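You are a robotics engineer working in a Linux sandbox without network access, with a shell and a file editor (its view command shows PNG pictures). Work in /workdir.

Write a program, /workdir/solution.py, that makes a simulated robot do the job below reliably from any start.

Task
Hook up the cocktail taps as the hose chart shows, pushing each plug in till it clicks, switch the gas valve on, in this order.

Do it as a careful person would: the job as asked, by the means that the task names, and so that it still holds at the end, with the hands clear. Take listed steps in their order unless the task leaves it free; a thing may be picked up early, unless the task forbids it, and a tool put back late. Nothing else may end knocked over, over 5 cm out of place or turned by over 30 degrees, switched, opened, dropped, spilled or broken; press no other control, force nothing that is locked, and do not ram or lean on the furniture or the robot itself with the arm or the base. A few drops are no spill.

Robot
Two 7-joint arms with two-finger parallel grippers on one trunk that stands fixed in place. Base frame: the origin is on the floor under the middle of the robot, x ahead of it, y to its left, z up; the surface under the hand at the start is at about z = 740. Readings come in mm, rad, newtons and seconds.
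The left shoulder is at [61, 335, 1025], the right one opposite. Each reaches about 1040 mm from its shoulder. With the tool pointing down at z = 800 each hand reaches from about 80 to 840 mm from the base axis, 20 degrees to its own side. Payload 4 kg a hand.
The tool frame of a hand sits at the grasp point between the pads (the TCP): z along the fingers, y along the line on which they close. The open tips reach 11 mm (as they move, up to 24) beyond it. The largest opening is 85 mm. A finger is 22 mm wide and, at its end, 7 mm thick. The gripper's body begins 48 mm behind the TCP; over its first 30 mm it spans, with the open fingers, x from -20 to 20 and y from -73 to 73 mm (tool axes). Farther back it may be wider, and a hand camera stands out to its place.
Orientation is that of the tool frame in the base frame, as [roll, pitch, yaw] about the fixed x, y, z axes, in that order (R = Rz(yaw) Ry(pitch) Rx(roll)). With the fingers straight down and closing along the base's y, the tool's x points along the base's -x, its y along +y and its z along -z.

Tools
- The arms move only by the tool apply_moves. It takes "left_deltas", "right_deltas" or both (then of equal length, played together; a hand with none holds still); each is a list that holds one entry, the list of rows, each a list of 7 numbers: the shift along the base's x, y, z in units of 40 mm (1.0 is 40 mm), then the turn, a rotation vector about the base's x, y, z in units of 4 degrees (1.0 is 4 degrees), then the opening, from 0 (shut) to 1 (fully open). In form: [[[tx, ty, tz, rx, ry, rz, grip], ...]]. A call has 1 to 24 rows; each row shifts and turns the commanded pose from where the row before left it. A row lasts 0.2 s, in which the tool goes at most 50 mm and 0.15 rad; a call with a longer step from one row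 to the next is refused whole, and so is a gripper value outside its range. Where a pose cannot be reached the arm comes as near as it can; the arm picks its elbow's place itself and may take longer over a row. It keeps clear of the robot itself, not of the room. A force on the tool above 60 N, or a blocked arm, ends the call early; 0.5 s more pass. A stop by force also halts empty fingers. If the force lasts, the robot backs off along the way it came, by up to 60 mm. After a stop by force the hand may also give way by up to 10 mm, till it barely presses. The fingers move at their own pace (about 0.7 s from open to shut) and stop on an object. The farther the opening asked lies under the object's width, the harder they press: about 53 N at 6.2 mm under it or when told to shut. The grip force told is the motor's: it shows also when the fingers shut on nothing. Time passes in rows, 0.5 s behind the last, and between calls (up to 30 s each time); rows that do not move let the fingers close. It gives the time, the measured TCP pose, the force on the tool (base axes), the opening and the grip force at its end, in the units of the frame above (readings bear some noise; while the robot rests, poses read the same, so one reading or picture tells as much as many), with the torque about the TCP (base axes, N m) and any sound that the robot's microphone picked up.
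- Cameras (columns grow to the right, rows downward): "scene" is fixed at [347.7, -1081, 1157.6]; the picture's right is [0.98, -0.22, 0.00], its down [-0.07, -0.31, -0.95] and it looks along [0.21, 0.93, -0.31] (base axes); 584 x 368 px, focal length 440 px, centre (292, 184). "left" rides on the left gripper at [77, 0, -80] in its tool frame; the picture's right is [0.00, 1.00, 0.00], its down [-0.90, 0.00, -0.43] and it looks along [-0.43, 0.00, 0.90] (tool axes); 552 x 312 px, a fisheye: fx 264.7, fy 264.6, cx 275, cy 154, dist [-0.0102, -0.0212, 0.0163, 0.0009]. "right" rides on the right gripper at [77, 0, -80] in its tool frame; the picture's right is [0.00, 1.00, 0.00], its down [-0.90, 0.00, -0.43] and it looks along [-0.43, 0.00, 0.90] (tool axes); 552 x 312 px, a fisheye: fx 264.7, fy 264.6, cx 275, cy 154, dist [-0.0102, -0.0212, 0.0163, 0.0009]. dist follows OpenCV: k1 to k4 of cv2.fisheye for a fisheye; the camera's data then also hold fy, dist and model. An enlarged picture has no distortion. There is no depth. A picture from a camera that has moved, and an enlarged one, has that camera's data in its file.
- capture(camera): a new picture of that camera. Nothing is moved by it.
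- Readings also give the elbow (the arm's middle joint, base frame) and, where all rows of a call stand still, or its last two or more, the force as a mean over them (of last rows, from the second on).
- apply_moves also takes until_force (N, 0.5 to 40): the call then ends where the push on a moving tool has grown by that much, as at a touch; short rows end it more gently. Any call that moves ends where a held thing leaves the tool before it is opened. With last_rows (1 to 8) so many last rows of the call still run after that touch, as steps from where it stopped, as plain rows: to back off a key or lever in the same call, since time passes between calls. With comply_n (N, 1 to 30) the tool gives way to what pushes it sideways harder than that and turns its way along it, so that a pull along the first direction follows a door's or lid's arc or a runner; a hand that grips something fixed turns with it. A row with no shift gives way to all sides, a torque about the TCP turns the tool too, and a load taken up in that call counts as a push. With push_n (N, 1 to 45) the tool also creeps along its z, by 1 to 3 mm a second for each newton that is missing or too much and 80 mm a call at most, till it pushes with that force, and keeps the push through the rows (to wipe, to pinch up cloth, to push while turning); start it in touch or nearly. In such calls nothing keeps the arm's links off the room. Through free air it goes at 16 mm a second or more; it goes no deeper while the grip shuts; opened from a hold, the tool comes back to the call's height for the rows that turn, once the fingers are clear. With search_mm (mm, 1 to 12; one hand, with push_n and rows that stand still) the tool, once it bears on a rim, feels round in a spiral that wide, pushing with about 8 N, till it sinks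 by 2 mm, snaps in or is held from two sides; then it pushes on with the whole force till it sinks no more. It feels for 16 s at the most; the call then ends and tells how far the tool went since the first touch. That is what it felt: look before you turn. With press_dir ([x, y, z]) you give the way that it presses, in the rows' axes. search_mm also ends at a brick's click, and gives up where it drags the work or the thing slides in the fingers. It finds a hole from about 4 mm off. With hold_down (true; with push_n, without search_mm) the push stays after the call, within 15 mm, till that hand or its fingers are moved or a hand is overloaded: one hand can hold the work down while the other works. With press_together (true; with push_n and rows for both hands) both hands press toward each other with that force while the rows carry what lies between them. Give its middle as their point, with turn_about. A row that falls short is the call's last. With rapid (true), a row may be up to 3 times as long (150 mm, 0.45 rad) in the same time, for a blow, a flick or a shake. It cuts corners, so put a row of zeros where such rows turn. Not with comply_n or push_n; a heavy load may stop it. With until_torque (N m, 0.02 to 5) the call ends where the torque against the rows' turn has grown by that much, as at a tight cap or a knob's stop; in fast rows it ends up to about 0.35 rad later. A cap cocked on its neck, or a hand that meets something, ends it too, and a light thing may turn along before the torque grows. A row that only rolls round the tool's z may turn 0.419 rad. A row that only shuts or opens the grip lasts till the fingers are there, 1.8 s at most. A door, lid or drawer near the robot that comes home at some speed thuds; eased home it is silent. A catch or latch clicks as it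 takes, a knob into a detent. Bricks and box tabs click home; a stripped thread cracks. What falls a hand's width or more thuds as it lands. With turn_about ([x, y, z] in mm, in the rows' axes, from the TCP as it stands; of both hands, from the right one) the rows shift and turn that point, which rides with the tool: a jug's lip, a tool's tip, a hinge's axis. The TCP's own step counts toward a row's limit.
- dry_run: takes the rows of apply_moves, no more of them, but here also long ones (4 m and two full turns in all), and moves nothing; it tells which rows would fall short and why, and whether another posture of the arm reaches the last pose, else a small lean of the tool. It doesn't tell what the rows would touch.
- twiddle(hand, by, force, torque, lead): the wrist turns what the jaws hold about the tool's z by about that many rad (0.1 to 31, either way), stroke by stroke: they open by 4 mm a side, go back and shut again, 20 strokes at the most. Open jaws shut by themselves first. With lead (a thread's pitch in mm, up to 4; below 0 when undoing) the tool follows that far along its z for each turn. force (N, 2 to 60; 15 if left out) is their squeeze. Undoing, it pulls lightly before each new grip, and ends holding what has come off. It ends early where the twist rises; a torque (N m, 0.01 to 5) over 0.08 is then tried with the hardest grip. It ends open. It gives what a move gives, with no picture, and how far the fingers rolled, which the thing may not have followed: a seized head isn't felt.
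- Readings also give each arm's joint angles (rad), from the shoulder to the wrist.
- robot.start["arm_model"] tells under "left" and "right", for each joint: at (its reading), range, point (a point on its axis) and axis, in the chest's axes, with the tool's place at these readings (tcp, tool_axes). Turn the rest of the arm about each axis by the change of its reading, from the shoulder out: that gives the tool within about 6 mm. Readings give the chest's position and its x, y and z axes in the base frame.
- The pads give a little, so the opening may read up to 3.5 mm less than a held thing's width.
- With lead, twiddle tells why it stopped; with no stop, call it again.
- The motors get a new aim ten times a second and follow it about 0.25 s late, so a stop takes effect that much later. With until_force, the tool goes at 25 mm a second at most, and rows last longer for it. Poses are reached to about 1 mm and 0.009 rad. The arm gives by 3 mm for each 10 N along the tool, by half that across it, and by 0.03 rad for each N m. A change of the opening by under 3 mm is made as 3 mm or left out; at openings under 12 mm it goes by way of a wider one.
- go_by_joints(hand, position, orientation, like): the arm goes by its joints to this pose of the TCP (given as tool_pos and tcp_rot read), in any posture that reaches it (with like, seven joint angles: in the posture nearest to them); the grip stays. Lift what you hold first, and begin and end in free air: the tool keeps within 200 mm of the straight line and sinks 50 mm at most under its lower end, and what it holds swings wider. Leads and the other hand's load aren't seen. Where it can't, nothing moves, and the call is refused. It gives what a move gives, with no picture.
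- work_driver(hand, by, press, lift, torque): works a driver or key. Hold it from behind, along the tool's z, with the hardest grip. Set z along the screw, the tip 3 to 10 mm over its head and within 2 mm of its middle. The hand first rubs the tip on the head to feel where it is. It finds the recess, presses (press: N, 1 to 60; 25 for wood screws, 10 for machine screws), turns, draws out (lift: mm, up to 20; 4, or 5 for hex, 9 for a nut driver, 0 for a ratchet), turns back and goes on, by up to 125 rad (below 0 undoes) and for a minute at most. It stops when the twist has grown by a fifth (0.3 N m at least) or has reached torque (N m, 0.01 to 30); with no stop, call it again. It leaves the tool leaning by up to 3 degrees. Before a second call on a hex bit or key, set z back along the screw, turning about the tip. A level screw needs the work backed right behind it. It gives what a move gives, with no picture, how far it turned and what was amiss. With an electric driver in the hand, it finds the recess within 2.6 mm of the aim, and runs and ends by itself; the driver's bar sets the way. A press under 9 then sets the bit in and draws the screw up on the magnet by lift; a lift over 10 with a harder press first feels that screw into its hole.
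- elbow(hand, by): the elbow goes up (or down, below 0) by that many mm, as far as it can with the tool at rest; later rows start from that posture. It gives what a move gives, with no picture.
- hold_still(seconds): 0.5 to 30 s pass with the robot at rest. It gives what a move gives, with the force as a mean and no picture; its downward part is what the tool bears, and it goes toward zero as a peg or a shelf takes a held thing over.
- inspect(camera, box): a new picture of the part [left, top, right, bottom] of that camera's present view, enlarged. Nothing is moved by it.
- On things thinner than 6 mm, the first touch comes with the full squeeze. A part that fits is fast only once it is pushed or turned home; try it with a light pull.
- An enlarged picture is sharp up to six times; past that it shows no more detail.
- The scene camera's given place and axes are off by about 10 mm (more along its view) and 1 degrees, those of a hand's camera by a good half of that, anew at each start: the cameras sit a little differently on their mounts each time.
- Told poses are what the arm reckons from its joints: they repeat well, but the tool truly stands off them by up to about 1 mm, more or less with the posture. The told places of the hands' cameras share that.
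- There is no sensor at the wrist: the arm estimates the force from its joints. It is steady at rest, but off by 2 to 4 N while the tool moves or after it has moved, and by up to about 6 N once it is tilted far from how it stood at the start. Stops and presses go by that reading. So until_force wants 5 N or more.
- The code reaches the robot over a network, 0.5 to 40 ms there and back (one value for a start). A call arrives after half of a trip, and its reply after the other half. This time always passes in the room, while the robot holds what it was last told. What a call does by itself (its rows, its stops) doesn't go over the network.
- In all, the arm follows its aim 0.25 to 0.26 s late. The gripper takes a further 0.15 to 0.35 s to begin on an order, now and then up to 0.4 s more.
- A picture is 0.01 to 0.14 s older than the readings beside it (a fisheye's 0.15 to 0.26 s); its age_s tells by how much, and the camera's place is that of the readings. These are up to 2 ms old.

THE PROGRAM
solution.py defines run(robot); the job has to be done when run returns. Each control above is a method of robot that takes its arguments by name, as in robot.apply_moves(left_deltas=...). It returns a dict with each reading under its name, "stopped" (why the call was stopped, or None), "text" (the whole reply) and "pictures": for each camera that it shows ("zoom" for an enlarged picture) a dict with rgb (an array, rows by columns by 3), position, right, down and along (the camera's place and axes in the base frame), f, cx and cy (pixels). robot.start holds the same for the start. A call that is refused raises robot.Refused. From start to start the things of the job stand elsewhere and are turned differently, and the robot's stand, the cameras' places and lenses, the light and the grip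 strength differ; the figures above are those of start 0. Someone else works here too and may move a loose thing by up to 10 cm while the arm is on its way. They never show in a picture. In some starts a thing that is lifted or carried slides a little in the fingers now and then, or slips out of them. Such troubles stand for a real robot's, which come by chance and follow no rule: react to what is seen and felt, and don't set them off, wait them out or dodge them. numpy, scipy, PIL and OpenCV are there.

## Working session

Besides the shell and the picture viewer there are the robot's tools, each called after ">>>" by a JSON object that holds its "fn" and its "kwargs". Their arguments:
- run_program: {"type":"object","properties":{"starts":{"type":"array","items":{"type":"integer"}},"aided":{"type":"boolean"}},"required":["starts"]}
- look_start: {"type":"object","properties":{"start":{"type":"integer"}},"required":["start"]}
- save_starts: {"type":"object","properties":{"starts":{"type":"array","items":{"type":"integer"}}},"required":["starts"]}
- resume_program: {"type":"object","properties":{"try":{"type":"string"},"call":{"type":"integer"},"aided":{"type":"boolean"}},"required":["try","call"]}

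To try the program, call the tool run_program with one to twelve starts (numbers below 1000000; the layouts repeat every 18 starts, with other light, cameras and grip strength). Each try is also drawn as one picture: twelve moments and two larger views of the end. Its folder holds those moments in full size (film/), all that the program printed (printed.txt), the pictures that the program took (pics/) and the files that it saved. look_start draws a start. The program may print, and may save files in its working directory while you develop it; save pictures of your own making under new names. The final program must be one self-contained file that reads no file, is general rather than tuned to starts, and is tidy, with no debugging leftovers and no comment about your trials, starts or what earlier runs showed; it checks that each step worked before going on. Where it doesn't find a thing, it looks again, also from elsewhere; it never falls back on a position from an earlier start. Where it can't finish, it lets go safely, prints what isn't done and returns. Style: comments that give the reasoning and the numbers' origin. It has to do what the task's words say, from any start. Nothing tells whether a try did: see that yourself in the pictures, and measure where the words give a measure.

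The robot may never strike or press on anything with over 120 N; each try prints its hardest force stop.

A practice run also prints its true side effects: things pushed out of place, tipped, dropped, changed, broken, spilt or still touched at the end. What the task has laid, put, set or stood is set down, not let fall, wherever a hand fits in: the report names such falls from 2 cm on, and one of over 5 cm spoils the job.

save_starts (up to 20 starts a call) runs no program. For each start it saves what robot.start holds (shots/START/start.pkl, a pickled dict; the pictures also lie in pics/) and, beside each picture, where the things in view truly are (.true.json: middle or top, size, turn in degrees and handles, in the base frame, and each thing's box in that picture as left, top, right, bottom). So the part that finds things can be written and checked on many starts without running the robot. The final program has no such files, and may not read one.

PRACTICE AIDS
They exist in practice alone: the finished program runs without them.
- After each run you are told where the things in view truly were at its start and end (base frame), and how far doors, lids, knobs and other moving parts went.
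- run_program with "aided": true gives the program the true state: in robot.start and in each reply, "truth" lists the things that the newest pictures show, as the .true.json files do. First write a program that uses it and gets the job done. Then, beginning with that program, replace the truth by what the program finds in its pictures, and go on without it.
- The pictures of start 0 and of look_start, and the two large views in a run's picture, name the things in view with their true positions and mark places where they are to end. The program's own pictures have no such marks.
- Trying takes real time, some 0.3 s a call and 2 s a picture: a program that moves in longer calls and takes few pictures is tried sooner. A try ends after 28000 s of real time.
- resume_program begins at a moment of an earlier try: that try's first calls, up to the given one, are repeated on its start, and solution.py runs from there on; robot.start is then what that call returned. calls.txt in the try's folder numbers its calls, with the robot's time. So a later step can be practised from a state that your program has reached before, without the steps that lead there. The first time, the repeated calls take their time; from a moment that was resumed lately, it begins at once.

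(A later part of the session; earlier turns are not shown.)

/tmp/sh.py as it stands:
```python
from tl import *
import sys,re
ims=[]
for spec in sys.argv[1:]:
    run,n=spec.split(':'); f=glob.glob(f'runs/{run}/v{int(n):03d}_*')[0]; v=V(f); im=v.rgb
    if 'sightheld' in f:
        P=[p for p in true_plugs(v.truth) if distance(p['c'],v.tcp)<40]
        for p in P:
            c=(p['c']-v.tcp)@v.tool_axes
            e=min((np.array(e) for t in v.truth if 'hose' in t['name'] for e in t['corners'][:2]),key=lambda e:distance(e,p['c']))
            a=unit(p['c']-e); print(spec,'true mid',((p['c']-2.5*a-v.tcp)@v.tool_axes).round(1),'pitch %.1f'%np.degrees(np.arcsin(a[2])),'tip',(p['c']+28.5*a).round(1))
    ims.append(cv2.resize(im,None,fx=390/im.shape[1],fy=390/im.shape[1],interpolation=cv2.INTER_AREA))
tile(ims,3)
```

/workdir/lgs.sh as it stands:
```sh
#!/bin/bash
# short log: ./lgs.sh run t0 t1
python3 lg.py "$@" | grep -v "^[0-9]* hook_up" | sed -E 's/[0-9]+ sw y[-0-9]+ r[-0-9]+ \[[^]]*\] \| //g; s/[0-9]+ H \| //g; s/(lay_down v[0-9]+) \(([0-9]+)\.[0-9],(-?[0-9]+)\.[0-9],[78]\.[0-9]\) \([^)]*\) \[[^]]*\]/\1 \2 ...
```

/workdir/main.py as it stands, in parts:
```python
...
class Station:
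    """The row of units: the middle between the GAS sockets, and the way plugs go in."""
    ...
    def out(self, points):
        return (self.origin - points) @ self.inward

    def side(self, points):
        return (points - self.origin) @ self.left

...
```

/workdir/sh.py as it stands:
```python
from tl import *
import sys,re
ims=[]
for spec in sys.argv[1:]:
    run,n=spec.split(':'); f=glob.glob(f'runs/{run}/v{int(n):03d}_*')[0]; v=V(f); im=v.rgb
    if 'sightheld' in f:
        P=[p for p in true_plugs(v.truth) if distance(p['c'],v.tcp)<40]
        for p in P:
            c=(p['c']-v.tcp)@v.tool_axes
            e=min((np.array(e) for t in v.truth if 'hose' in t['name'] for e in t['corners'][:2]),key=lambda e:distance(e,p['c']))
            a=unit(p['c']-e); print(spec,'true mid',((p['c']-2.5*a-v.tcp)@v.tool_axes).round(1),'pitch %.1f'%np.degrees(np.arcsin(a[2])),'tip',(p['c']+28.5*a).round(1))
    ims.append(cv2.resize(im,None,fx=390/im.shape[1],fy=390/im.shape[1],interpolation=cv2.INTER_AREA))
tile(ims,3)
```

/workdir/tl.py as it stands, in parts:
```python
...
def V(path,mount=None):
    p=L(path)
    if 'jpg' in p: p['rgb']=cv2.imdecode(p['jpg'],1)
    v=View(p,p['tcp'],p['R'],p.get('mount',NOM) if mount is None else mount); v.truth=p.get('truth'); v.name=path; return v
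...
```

View /workdir/runs/026_start90005/film.png

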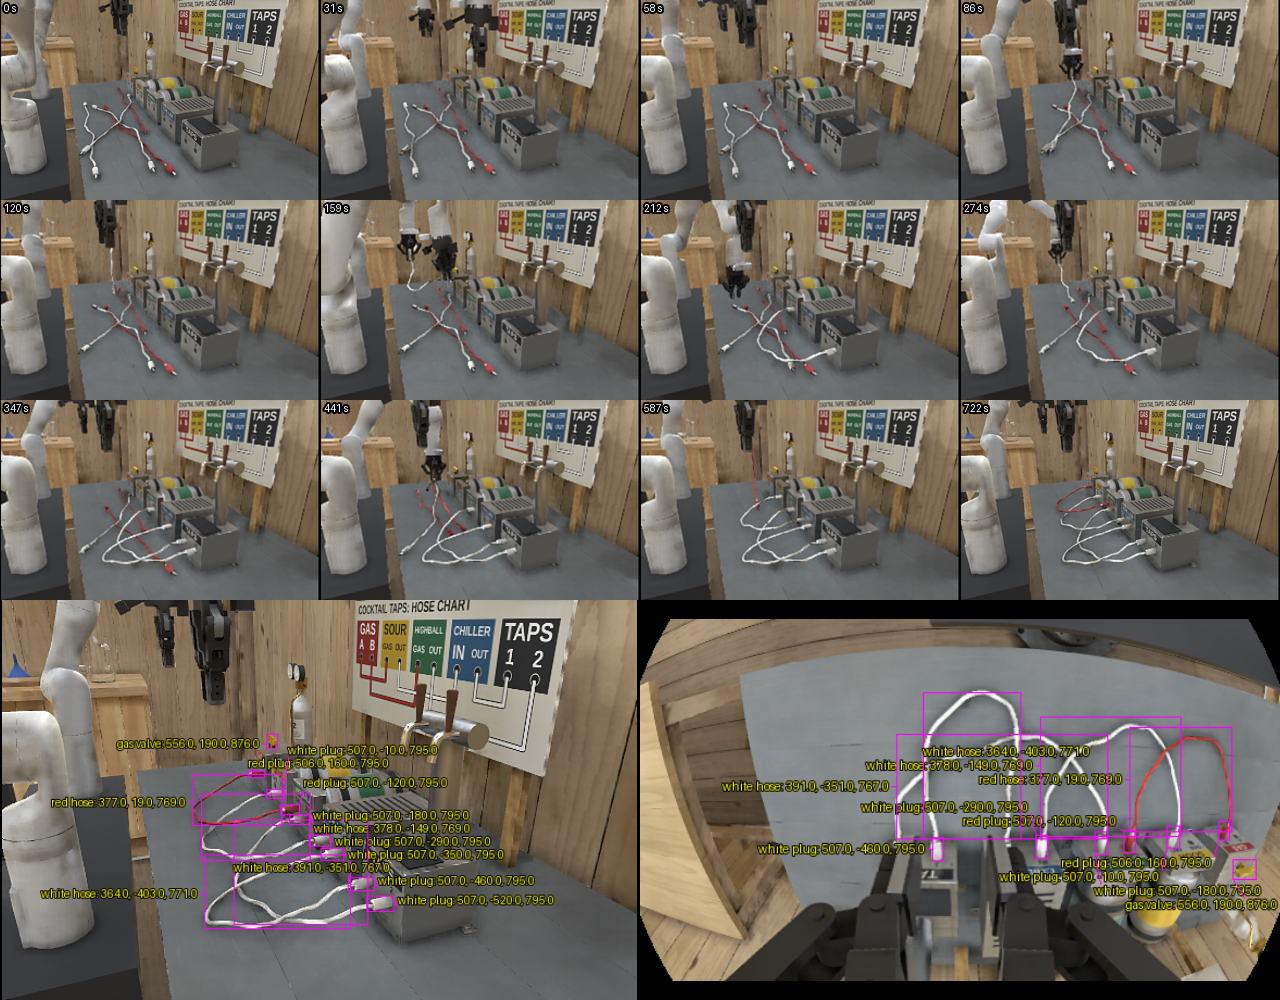

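```bash
cd /workdir && python3 lg.py 026_start90005 425 506 f | cut -c1-170; ./py sh.py 026_start90005:43 026_start90005:47 026_start90005:48 026_start90005:49 026_start90005:50; cat > x27.py <<'E'
from tl import *
import sys
for n in sys.argv[2:]:
    v=V(glob.glob(f'runs/{sys.argv[1]}/v{int(n):03d}_*')[0]); st=Station(*v.picture['station'])
    print(n,round(v.picture['time']),[(t['name'][0],round(st.out(np.array(t['centre']))),round(st.side(np.array(t['centre']))),round(t['centre'][2]-740)) for t in v.truth if 'plug' in t['name'] and st.out(np.array(t['centre']))>14])
E
./py x27.py 026_start90005 43 47 48 49 50
```

```text
430 c192 lc v47 top <w 91,-27 y83>
435 c195 descend 1.2 (91.4,-31.0,25.5)
437 c196 cl [L firm r0 c26] T 14.9
463 c200 hang True (99.1,0.2,584.6) g14.9 [0.1,0.1,-0.7,0.9,-2.6,-1.9,-2.2]
465 c202 poise R
478 c207 swing_aloft (108.9,-63.4,601.6) y79 r-27 [0.0,0.2,-1.2,0.9,-2.4,-1.9,-2.3]
486 c209 lay_down v48 (121.0,-93.8,7.9) (100.3,438.6,100.2) [-1.0,0.6,-0.6,1.8,-2.5,-0.9,-1.5]
492 c211 wt v49 <w 95,-96 y-89>
496 c213 lc v50 top <w 94,-96 y-89>
502 c216 descend 1.5 (93.7,-91.2,25.9)
503 c217 cl [R firm r0 c2] T 15.1
504 c219 ! heard: thud, thud, thud r11 (L hand): TOUCH L F[0.2, -3.7, -1.0] g14.9
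43 421 [('r', 84, 101, 8), ('r', 69, -448, 8), ('r', 169, 95, 8), ('r', 126, -457, 8), ('w', 92, -24, 7), ('w', 305, -510, 8)]
47 430 [('r', 84, 101, 8), ('r', 69, -448, 8), ('r', 169, 95, 8), ('r', 126, -457, 8), ('w', 92, -24, 7), ('w', 305, -510, 8)]
48 465 [('r', 77, 63, 467), ('r', 122, -92, 188), ('r', 169, 95, 8), ('r', 126, -457, 8), ('w', 100, 3, 586), ('w', 102, -141, 97)]
49 492 [('r', 99, 498, -23), ('r', 151, 24, 7), ('r', 169, 95, 8), ('r', 126, -457, 8), ('w', 99, 442, 102), ('w', 95, -100, 8)]
50 496 [('r', 100, 498, -22), ('r', 152, 24, 7), ('r', 169, 95, 8), ('r', 126, -457, 8), ('w', 99, 442, 102), ('w', 95, -100, 8)]
```

View /workdir/v/a.png

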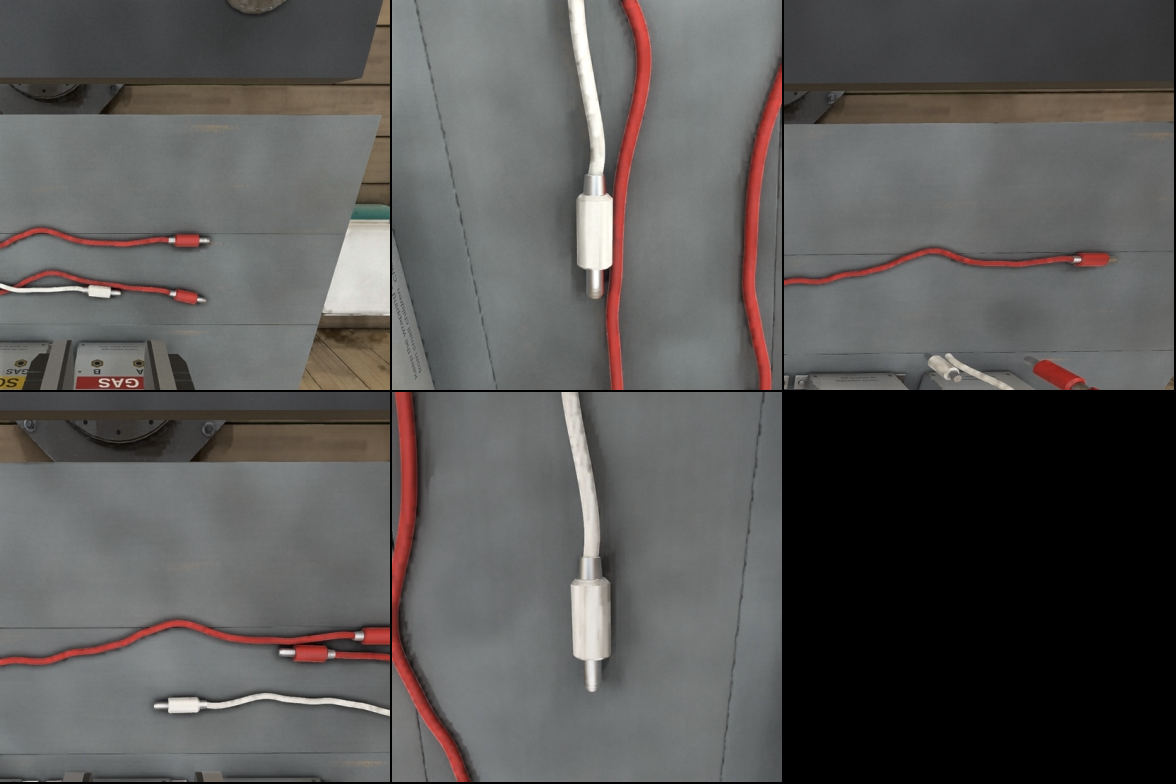

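```bash
cd /workdir && grep -h "sight_held" runs/026_start90005/log.txt | sed -n 5,6p | cut -c1-110; for d in runs/026_*; do echo "${d#runs/026_start}: $(./lgs.sh ${d#runs/} | tr '\n' '|' | tr '|' '\n' | grep -vE 'survey|lay_down v[0-9]+ [0-9]|wt v[0-9]+ <|firm r-?[0-9]+ c[0-7]\] T|^ *[0-9]+ P[lr]|calibrate|check v[0-9]+ \(\) True|turn_valve|sight_held|choose|clear_way|finish|put_down|poise' | sed -E 's/^ *//; s/ +$//' | cut -c1-90 | tr '\n' '|' | cut -c1-800)"; done
```

```text
  518 c224  sight_held -> v51 mid [-3.7  0.3 19. ] tilt 7.2 gap 15.1 sock [ 0.  -0.2  1. ]
  539 c239  sight_held -> v52 mid [-2.5 -0.3 18.2] tilt 7.1 gap 14.9 sock [-0.   0.7  0.2]
107: 294 insert 7 False|
120: 72 cl [L a-6 o23 firm r-10 c19] T 15.4|147 REFUSED go_by_joints it found no way there; nothing moved|379 descend 4.7 (119.3,-19.9,29.2)|380 cl [L a-2.0 o23 tow r0 c21] T 16.0|
1800: 198 cl [L a-6 o23 firm r0 c8] T 15.5|335 cl [L firm r0 c27] T 15.2|
18010: 328 rake L <r 30,17 y86>|368 descend 4.8 (116.7,-28.9,28.8)|370 cl [L tow r0 c52] T 15.8|
26: 100 REFUSED go_by_joints it found no way there; nothing moved|119 lay_down v17 None (198.9,326.2,99.7) [1.7,-0.9,1.9,1.8,-2.0,-1.2,-1.6]|158 descend 3.1 (216.7,-97.3,27.5)|159 cl [L tow r0 c35] T 15.2|432 cl [L tow r-16 c31] T 14.8|465 cl [L a30 o18 tow r0 c29] T 8.1|
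369: 128 cl [R firm r0 c14] T 14.8|157 push_home False (20.4,-710.6,55.4)|167 brace [-0.6,0.7,-0.8,2.0,-2.1,-0.6,-0.9] [276.9, -500.8, 1342.0]|182 push_home False (20.1,-710.6,55.6)|238 cl [R a30 o18 tow r-5 c31] T 8.0|268 ! L hand OOR joint 5, 7 at its end|269 SHORT descend L (183.1,-539.9,161.7) want (172.0,-572.0,79.0) [1.0, 0.9, -0.1, 0.9, -3|269 descend 139.7 (183.1,-539.9,161.7)|272 cl [L firm r0 c2] False gap 30.8|284 ! L hand OOR joint 5, 7 at its end|289 SHORT travel L (197.8,-493.4,181.1) want (195.1,-537.0,165.0) [0.9, 0.7, -0.1, 1.2, -3|298 ! L hand OOR joint 5, 7 at its end|302 SHORT travel L (187.7,-486.3,176.9) want (195.1,-537.0,165.0) [0.9, 0.7, -0.1, 1.2, -3|302 lc v49 None <w 176,-563 y126>|492 cl [L a-6 o23 firm r0 c8] T 15.5|862 descend 2.0 (156.6,-165.8,25.3)|
37: 97 REFUSED go_by_joints it found no way there; nothing moved|115 lay_down v17 None (200.7,452.5,100.6) [1.7,-1.1,1.7,1.7,-1.9,-1.4,-1.7]|385 ! the L tool went since the first touch: [8.8, 1.0, 1.8] r8 (L hand): it sank and bear|418 cl [L a30 o18 tow r0 c30] T 8.0|779 wt v73 None|
47: 327 rake L <w 31,-62>|372 descend 2.9 (108.7,-70.3,27.0)|373 cl [L firm r0 c47] T 15.8|
540015: 138 descend 3.5 (139.2,-174.8,27.9)|139 cl [R tow r0 c27] T 14.9|154 descend 3.0 (83.5,-207.5,27.3)|155 cl [R a30 o18 tow r0 c42] T 8.1|165 lc v20 None <w 90,-135 y-85>|203 REFUSED go_by_joints it found no way there; nothing moved|221 lay_down v21 None (100.3,415.7,99.6) [1.7,-1.1,1.7,1.7,-1.9,-1.4,-1.6]|263 descend 4.8 (186.3,-205.8,29.1)|264 cl [L tow r0 c39] T 14.9|344 descend 5.3 (123.3,-250.9,29.8)|346 cl [R a-2.0 o23 tow r0 c13] T 14.9|361 descend 6.0 (171.6,-245.0,30.4)|362 cl [R tow r0 c48] T 14.9|380 cl [R a-30 o20 tow r0 c34] T 9.3|449 descend 4.4 (157.0,-200.9,28.8)|450 cl [R a-2.0 o23 tow r0 c26] T 14.9|672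 cl [L tow r-16 c31] T 15.2|
5403: 61 rake L <r 38,-133 y87>|361 cl [L firm r0 c27] T 14.9|395 descend 2.5 (119.3,-70.4,27.0)|396 cl [L a-30 o20 tow r0 c42] T 9.3|
58: 196 cl [L a-6 o23 firm r0 c28] T 16.0|365 cl [L a30 o18 tow r-16 c41] T 8.0|509 cl [L a-30 o20 tow r0 c42] T 9.2|
90005: 389 rake L <w 13,-37 y69>|437 cl [L firm r0 c26] T 14.9|504 ! heard: thud, thud, thud r11 (L hand): TOUCH|
```

```bash
cd /workdir && ls && wc -l src/*.py main.py && cat src/h_bench.py
```

```text
__pycache__
build.sh
dev.py
e1.py
ed.py
heldset.py
ik.py
lg.py
lgs.sh
lib0.py
main.py
main010.py
mock.py
pics
probe.txt
py
runs
sh.py
shots
solution.py
solution_dev.py
src
src010
src012
src016
start0
t1.py
t2.py
t3.py
t4.py
t5.py
t6.py
t7.py
t8.py
theld.py
tl.py
v
x1.py
x10.py
x11.py
x12.py
x13.py
x14.py
x15.py
x16.py
x17.py
x18.py
x19.py
x2.py
x20.py
x21.py
x22.py
x23.py
x24.py
x25.py
x26.py
x27.py
x3.py
x4.py
x5.py
x6.py
x7.py
x8.py
x9.py
    64 src/a_head.py
    92 src/b_view.py
   145 src/c_station.py
    98 src/d_chart.py
   269 src/e_plugs.py
    30 src/f_checks.py
   279 src/g_rig.py
   250 src/h_bench.py
   677 src/i_job.py
  1904 main.py
  3808 total
# ---------------------------------------------------------------------------- what lies where

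FINGER_TIP = 23.5                # the nearly shut fingers reach so far beyond the grasp point
PAD_HALF = 11.0
FINGER = 7.0                     # a finger's thickness at its end
# The hand's outline by depth along the tool's z: half its thickness, half its width when
# shut, and what the width gains of the opening. From the task's figures and from the
# other hand's pictures of it.
OUTLINE = np.array([(-130, 40, 45, 0), (-82, 38, 60, 0), (-65, 20, 63, 0.25), (-45, 20, 55, 0.35),
                    (-22, 20, 34, 0.7), (-10, 13, 16, 1), (FINGER_TIP, PAD_HALF, FINGER, 1)])
CAMERA_CORNERS = np.array([(100, y, z) for y in (-25, 25) for z in (-62, -100)], float)
YAW_RANGE = {"left": -205.0, "right": -155.0}    # each wrist turns a full round from here
OPENING = 28.0                   # 6 mm of room on either side of a plug
HOLD_TILT = 8.0                  # leaning back so far keeps the knuckles off the fronts
HOLD_ALONG = -2.0                # the pads' middle, from the middle of the body
FIRM_ROLL = 10.0                 # rolled farther, the pads don't reach under a lying plug's axis
DRAW_HEIGHT = 100.0              # a hose is drawn with its head over the other plugs
DRAWN_SPAN = 533.0               # its tail then lies so far behind, measured along the table
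HANG_HEIGHT = 585.0              # a hose hangs 530 down from a level head,
HANG_BEHIND = 110.0              # and so far behind it
HANG_LINE = 420.0                # a high hand nearer than this x would have its wrist over the shoulder
LANDING = np.array([450.0, 120.0, TABLE])        # both the high left hand and the low right get here


@dataclass
class Grip:
    """A way to take a plug, and where the plug then is in the tool's frame. Only a firm
    grip will do for pushing it in; the others serve to tow it to a better place."""
    hand: str
    plug: Plug
    pose: Pose
    opening: float = OPENING
    along: float = HOLD_ALONG
    firm: bool = True
    cost: float = 0.0

    def __post_init__(self):
        self.note(self.plug, self.pose.at, self.pose.axes)

    def note(self, plug, tcp, axes):
        self.middle, self.axis = (plug.at - tcp) @ axes, plug.axis @ axes

    def holding(self, at, yaw, roll=0.0):
        """The pose that holds the plug level, with its middle at `at`."""
        tilt = math.degrees(math.atan2(self.axis[2], -self.axis[0]))
        return Pose.placing(self.middle, at, yaw, tilt, roll)


class Bench:
    """What is known of the plugs, and where the hands can go among them."""

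    def __init__(self, rig, station):
        self.rig, self.station = rig, station
        self.loose = []              # the plugs on the table, as last seen
        self.seated = {}             # port: the colour of the plug in it
        self.tops = []               # the newest top views of the whole counter
        self.misses = []             # places where nothing came of trying for a plug
        self.too_far = set()         # (hand, port): the arm didn't get there after all

    def miss(self, plug, along=10.0):
        self.misses.append(plug.at + along * plug.axis)

    def missed(self, at, within=35.0):
        return sum(distance(at, miss) < within for miss in self.misses)

    def heads(self):
        """The hoses lie along the row; their left ends are called heads, the right ones tails."""
        return [plug for plug in self.loose if plug.axis @ self.station.left > 0]

    def likely_tail(self, head):
        """The plug that lies most nearly a hose's length behind this one, or None."""
        tails = [plug for plug in self.loose if plug.colour == head.colour
                 and plug.axis @ head.axis < 0 < (head.at - plug.at) @ head.axis
                 and -45 < distance(plug.at, head.at) - HOSE_SPAN < 20]
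        return min(tails, key=lambda plug: abs(distance(plug.at, head.at) - HOSE_SPAN), default=None)

    # -- room

    def room(self, pose, opening):
        """By how many mm the hand clears the fronts and the plugs that sit in them."""
        def halves(depths):
            return (np.interp(depths, OUTLINE[:, 0], OUTLINE[:, 1]),
                    np.interp(depths, OUTLINE[:, 0], OUTLINE[:, 2] + OUTLINE[:, 3] * opening / 2))

        station, depths = self.station, np.linspace(OUTLINE[0, 0], FINGER_TIP, 32)
        thick, wide = halves(depths)
        # Across the hand: the flat linkage, and farther back the round body.
        corners = ((np.minimum(thick, 20), wide), (thick, 0 * wide), (0.8 * thick, np.minimum(0.6 * thick, wide)))
        hull = np.vstack([np.c_[i * x, j * y, depths] for x, y in corners for i in (-1, 1) for j in (-1, 1)]
                         + [CAMERA_CORNERS])
        hull = pose.at + hull @ pose.axes.T
        beside = np.abs(station.side(hull) + 2 * UNIT_PITCH) - 2 * UNIT_PITCH - FRONT[0] / 2
        least = np.max([station.out(hull), beside, hull[:, 2] - TABLE - FRONT[1]], 0).min()
        for port in self.seated:                 # the plug, and the hose as far as it stands out
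            points = station.socket(port) - np.arange(0, 70, 10)[:, None] * station.inward
            x, y, z = ((points - pose.at) @ pose.axes).T
            thick, wide = halves(z)
            fingers = np.max([np.abs(x) - thick, np.abs(y) - wide, z - FINGER_TIP], 0)
            camera = np.max([-x, x - 100, np.abs(y) - 25, z + 62], 0)
            least = min(least, np.min([fingers, camera]) - PLUG_RADIUS)
        return least

    def taken(self, points, tops, plug):
        """Whether hoses, or plugs other than `plug`, lie at these places."""
        taken = np.any([top.taken(points) for top in tops], 0)
        for other in self.loose:
            if distance(other.at, plug.at) > 12:
                along, across = ((points - other.at) @ heading(other.yaw + a) for a in (0, 90))
                taken |= (np.abs(along) < 19) & (np.abs(across) < 11)
                taken |= (np.abs(along - 3) < 29) & (np.abs(across) < 5)
        return taken

    # -- grips

    def facing(self, hand, yaw):
        return (yaw - YAW_RANGE[hand]) % 360 + YAW_RANGE[hand]

    def grip_pose(self, hand, at, yaw, roll, opening):
        """The pose with the fingers astride `at` and their lowest corner on the table."""
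        pose = Pose(at, self.facing(hand, yaw), HOLD_TILT * (abs(roll) <= FIRM_ROLL), roll)
        half = (opening + 2 * PLUG_RADIUS) / 4 + FINGER                  # half way shut
        lowest = at[2] + pose.axes[2, 2] * FINGER_TIP - np.abs(pose.axes[2, :2]) @ [PAD_HALF, half]
        return pose.shifted(pose.axes[:, 2] * (TABLE - 0.3 - lowest) / pose.axes[2, 2])

    def grip_in_socket(self, hand, plug, roll=0.0):
        """The grip on a plug that hangs in its socket."""
        at = plug.at + HOLD_ALONG * plug.axis
        return Grip(hand, plug, Pose.placing([0, 0, 17], at, self.station.yaw, HOLD_TILT, roll))

    def push_roll(self, grip, port, spare=3):
        """The least roll with which the grip can push its plug home, or None. Rolling
        about the plug's axis brings the wrist nearer to the shoulder."""
        for roll in -SIDE[grip.hand] * np.arange(0, 49, 3):
            pose = grip.holding(self.station.home(port), self.station.yaw, roll)
            if self.rig.reaches(grip.hand, pose, spare + 0.3 * abs(roll)) and self.room(pose, OPENING) > -3:
                return roll
        return None

    def pushers(self, port):
        """The hands that can serve this socket, with reach to spare for a plug that has slid."""
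        plug = Plug("", self.station.home(port), self.station.inward)
        return [hand for hand in HANDS if (hand, port) not in self.too_far
                and self.push_roll(self.grip_in_socket(hand, plug), port, 10) is not None]

    def can_take(self, hands, at, yaw):
        """Whether one of the hands could take a plug there firmly and with ease, hoses aside."""
        for hand, roll in itertools.product(hands, (0, -FIRM_ROLL, FIRM_ROLL)):
            pose = self.grip_pose(hand, at, yaw, roll, OPENING)
            if self.rig.reaches(hand, pose, 20) and self.room(pose, OPENING) > 15:
                return True
        return False

    def best_grip(self, plug, hands, takers, tops):
        """The most promising grip by one of `hands`, or None. A firm one by one of the
        `takers` costs under 20 where nothing is in the way; the others cost more."""
        grips = []
        # Along the plug, opening, radius there, cost. The last two: nipple and ferrule.
        for along, opening, radius, cost in ((HOLD_ALONG, OPENING, 8, 0), (HOLD_ALONG, 23, 8, 3),
                                             (-6, 23, 8, 6), (2, 23, 8, 8),
                                             (30, 18, 3.5, 28), (-30, 20, 4.5, 32)):
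            at = plug.at + along * heading(plug.yaw)
            across = np.linspace(radius + 3.5, opening / 2 + FINGER, 4)
            swept = [at + a * heading(plug.yaw) + b * heading(plug.yaw + 90)
                     for a in np.linspace(-PAD_HALF, PAD_HALF, 6) for b in (*across, *-across)]
            cost += 200 * self.taken(np.array(swept), tops, plug).mean() + 15 * self.missed(at, 3)
            on_body = abs(along) < BODY_HALF
            for hand, roll in itertools.product(hands, (0, -5, 5, -10, 10, -16, 16)):
                pose = self.grip_pose(hand, at, plug.yaw, roll, opening)
                room = self.room(pose, opening)
                if room > 0 and self.rig.reaches(hand, pose, 3):
                    firm = on_body and abs(roll) <= FIRM_ROLL and hand in takers
                    extra = 20 * (on_body and not firm) + abs(roll) / 3 + 2 * max(4 - room, 0)
                    extra += self.rig.stretch(hand, pose) / 300
                    grips.append(Grip(hand, plug, pose, opening, along, firm, cost + extra))
        return min(grips, key=lambda grip: grip.cost, default=None)

    def rake_pose(self, hand, plug, inward):
        """Shut fingers beside the plug's hose, set to draw it inward (1) or outward (-1); or None.

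        With their thin way across the hose and leaning that way by 33 degrees they take
        the least room: their outer corner can then stand 16 mm from the fronts.
        """
        station, behinds = self.station, np.roll([45, 80, 115], -self.missed(plug.at))
        for behind, way in itertools.product(behinds, (SIDE[hand], -SIDE[hand])):
            hose, lean = plug.at - behind * plug.axis, inward * way
            corner = station.place(max(station.out(hose) + 18 * inward, 16), station.side(hose), 1)
            pose = Pose.placing([0, -lean * FINGER, FINGER_TIP], corner, station.yaw + 90 * way, 0, 33 * lean)
            if self.room(pose, 0) > 0 and self.rig.reaches(hand, pose):
                return pose
        return None

    def free_spot(self, plug, yaw, carrier, takers, tops, fits):
        """The nearest clear place that `fits`, where the carrier can set the plug down
        and one of the takers can take it; or None."""
        spots = np.array([self.station.place(out, side, PLUG_RADIUS)
                          for out in np.arange(90, COUNTER_DEPTH - 60, 10)
                          for side in np.arange(COUNTER_ENDS[1] + 60, COUNTER_ENDS[0] - 100, 15)])
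        spots = spots[fits(spots) & (distance(spots, plug.at) > 35)]
        if not len(spots):
            return None
        patch = grid([0, 0, 0], heading(yaw), heading(yaw + 90), 32, 32, 4.0).reshape(-1, 3)
        crowd = self.taken(spots[:, None] + patch, tops, plug).mean(1)
        # Going backward would push the plug into a loop of its own hose.
        backward = np.maximum((plug.at - spots) @ heading(plug.yaw), 0)
        cost = distance(spots, plug.at) + 2 * backward + 2500 * crowd + 40 * (crowd > 0)
        return next((spot for spot in spots[np.argsort(cost)]
                     if self.can_take([carrier], spot, yaw) and self.can_take(takers, spot, yaw)), None)

    # -- hanging a hose up and laying it down

    def aloft(self, lead, at, yaw):
        """The pose that holds a head high up. The hand has to lean for that: toward the top
        by up to 27 degrees for the range of joint 6, and farther where reach demands it."""
        least = max(27 - (TABLE + HANG_HEIGHT - at[2]) / 3.5, 0)
        poses = [lead.holding(at, self.station.yaw + yaw, -roll) for roll in np.arange(least, 58, 3)]
        return next((pose for pose in poses if self.rig.reaches("left", pose, 20)), poses[-1])

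    def laying(self, lead, spot):
        """The poses that lay a hanging hose down with its tail at `spot`; the first is over it.

        Once the tip has touched, the head goes as much to the left as down, so the tail
        topples the right way and stays. Near the robot the head is turned and led askew.
        """
        station, ahead = self.station, max(HANG_LINE - spot[0], 0)
        first, last = np.degrees(np.arccos([min(ahead / HANG_BEHIND, 1), ahead / DRAWN_SPAN]))
        over = (spot - 75 * station.left + HANG_BEHIND * heading(station.yaw + first)
                + (HANG_HEIGHT - PLUG_RADIUS) * UP)
        touch = over + 25 * station.left - 65 * UP
        end = spot + DRAWN_SPAN * heading(station.yaw + last) + (DRAW_HEIGHT - PLUG_RADIUS) * UP
        return [self.aloft(lead, over, first)] + [
            self.aloft(lead, touch + share * (end - touch), first + share * (last - first))
            for share in (0, 0.1, 0.25, 0.5, 1)]

    def landing(self, lead, top):
        """The clearest place for the hanging tail in the strip that both arms can serve."""
        station, rig = self.station, self.rig
        # Farther out the head would have to be turned by over 45 degrees, near the end of joint 5.
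        farthest = min(COUNTER_DEPTH - 65, station.out(HANG_LINE * station.inward) + 0.72 * HANG_BEHIND)
        middle = station.place((farthest + 95) / 2, station.side(LANDING), PLUG_RADIUS)
        spots = grid(middle, station.left, station.inward, 80, (farthest - 95) / 2, 8).reshape(-1, 3)
        patch = grid([0, 0], [1, 0], [0, 1], 60, 44, 4).reshape(-1, 2)
        weights = np.exp(-((patch / [45, 26]) ** 2).sum(1))      # it lands within about 15 mm
        crowd = top.taken(spots[:, None] + patch @ [station.left, station.inward]) @ weights / weights.sum()
        cost = (2000 * crowd + distance(spots, middle - 20 * station.left) / 3
                + [60 * self.missed(spot, 45) for spot in spots])
        return next((spot for spot in spots[np.argsort(cost)]
                     if all(self.can_take(["right"], spot, station.yaw - 90 + turn) for turn in (-12, 12))
                     and all(rig.reaches("left", pose, 10) for pose in self.laying(lead, spot))), middle)
```

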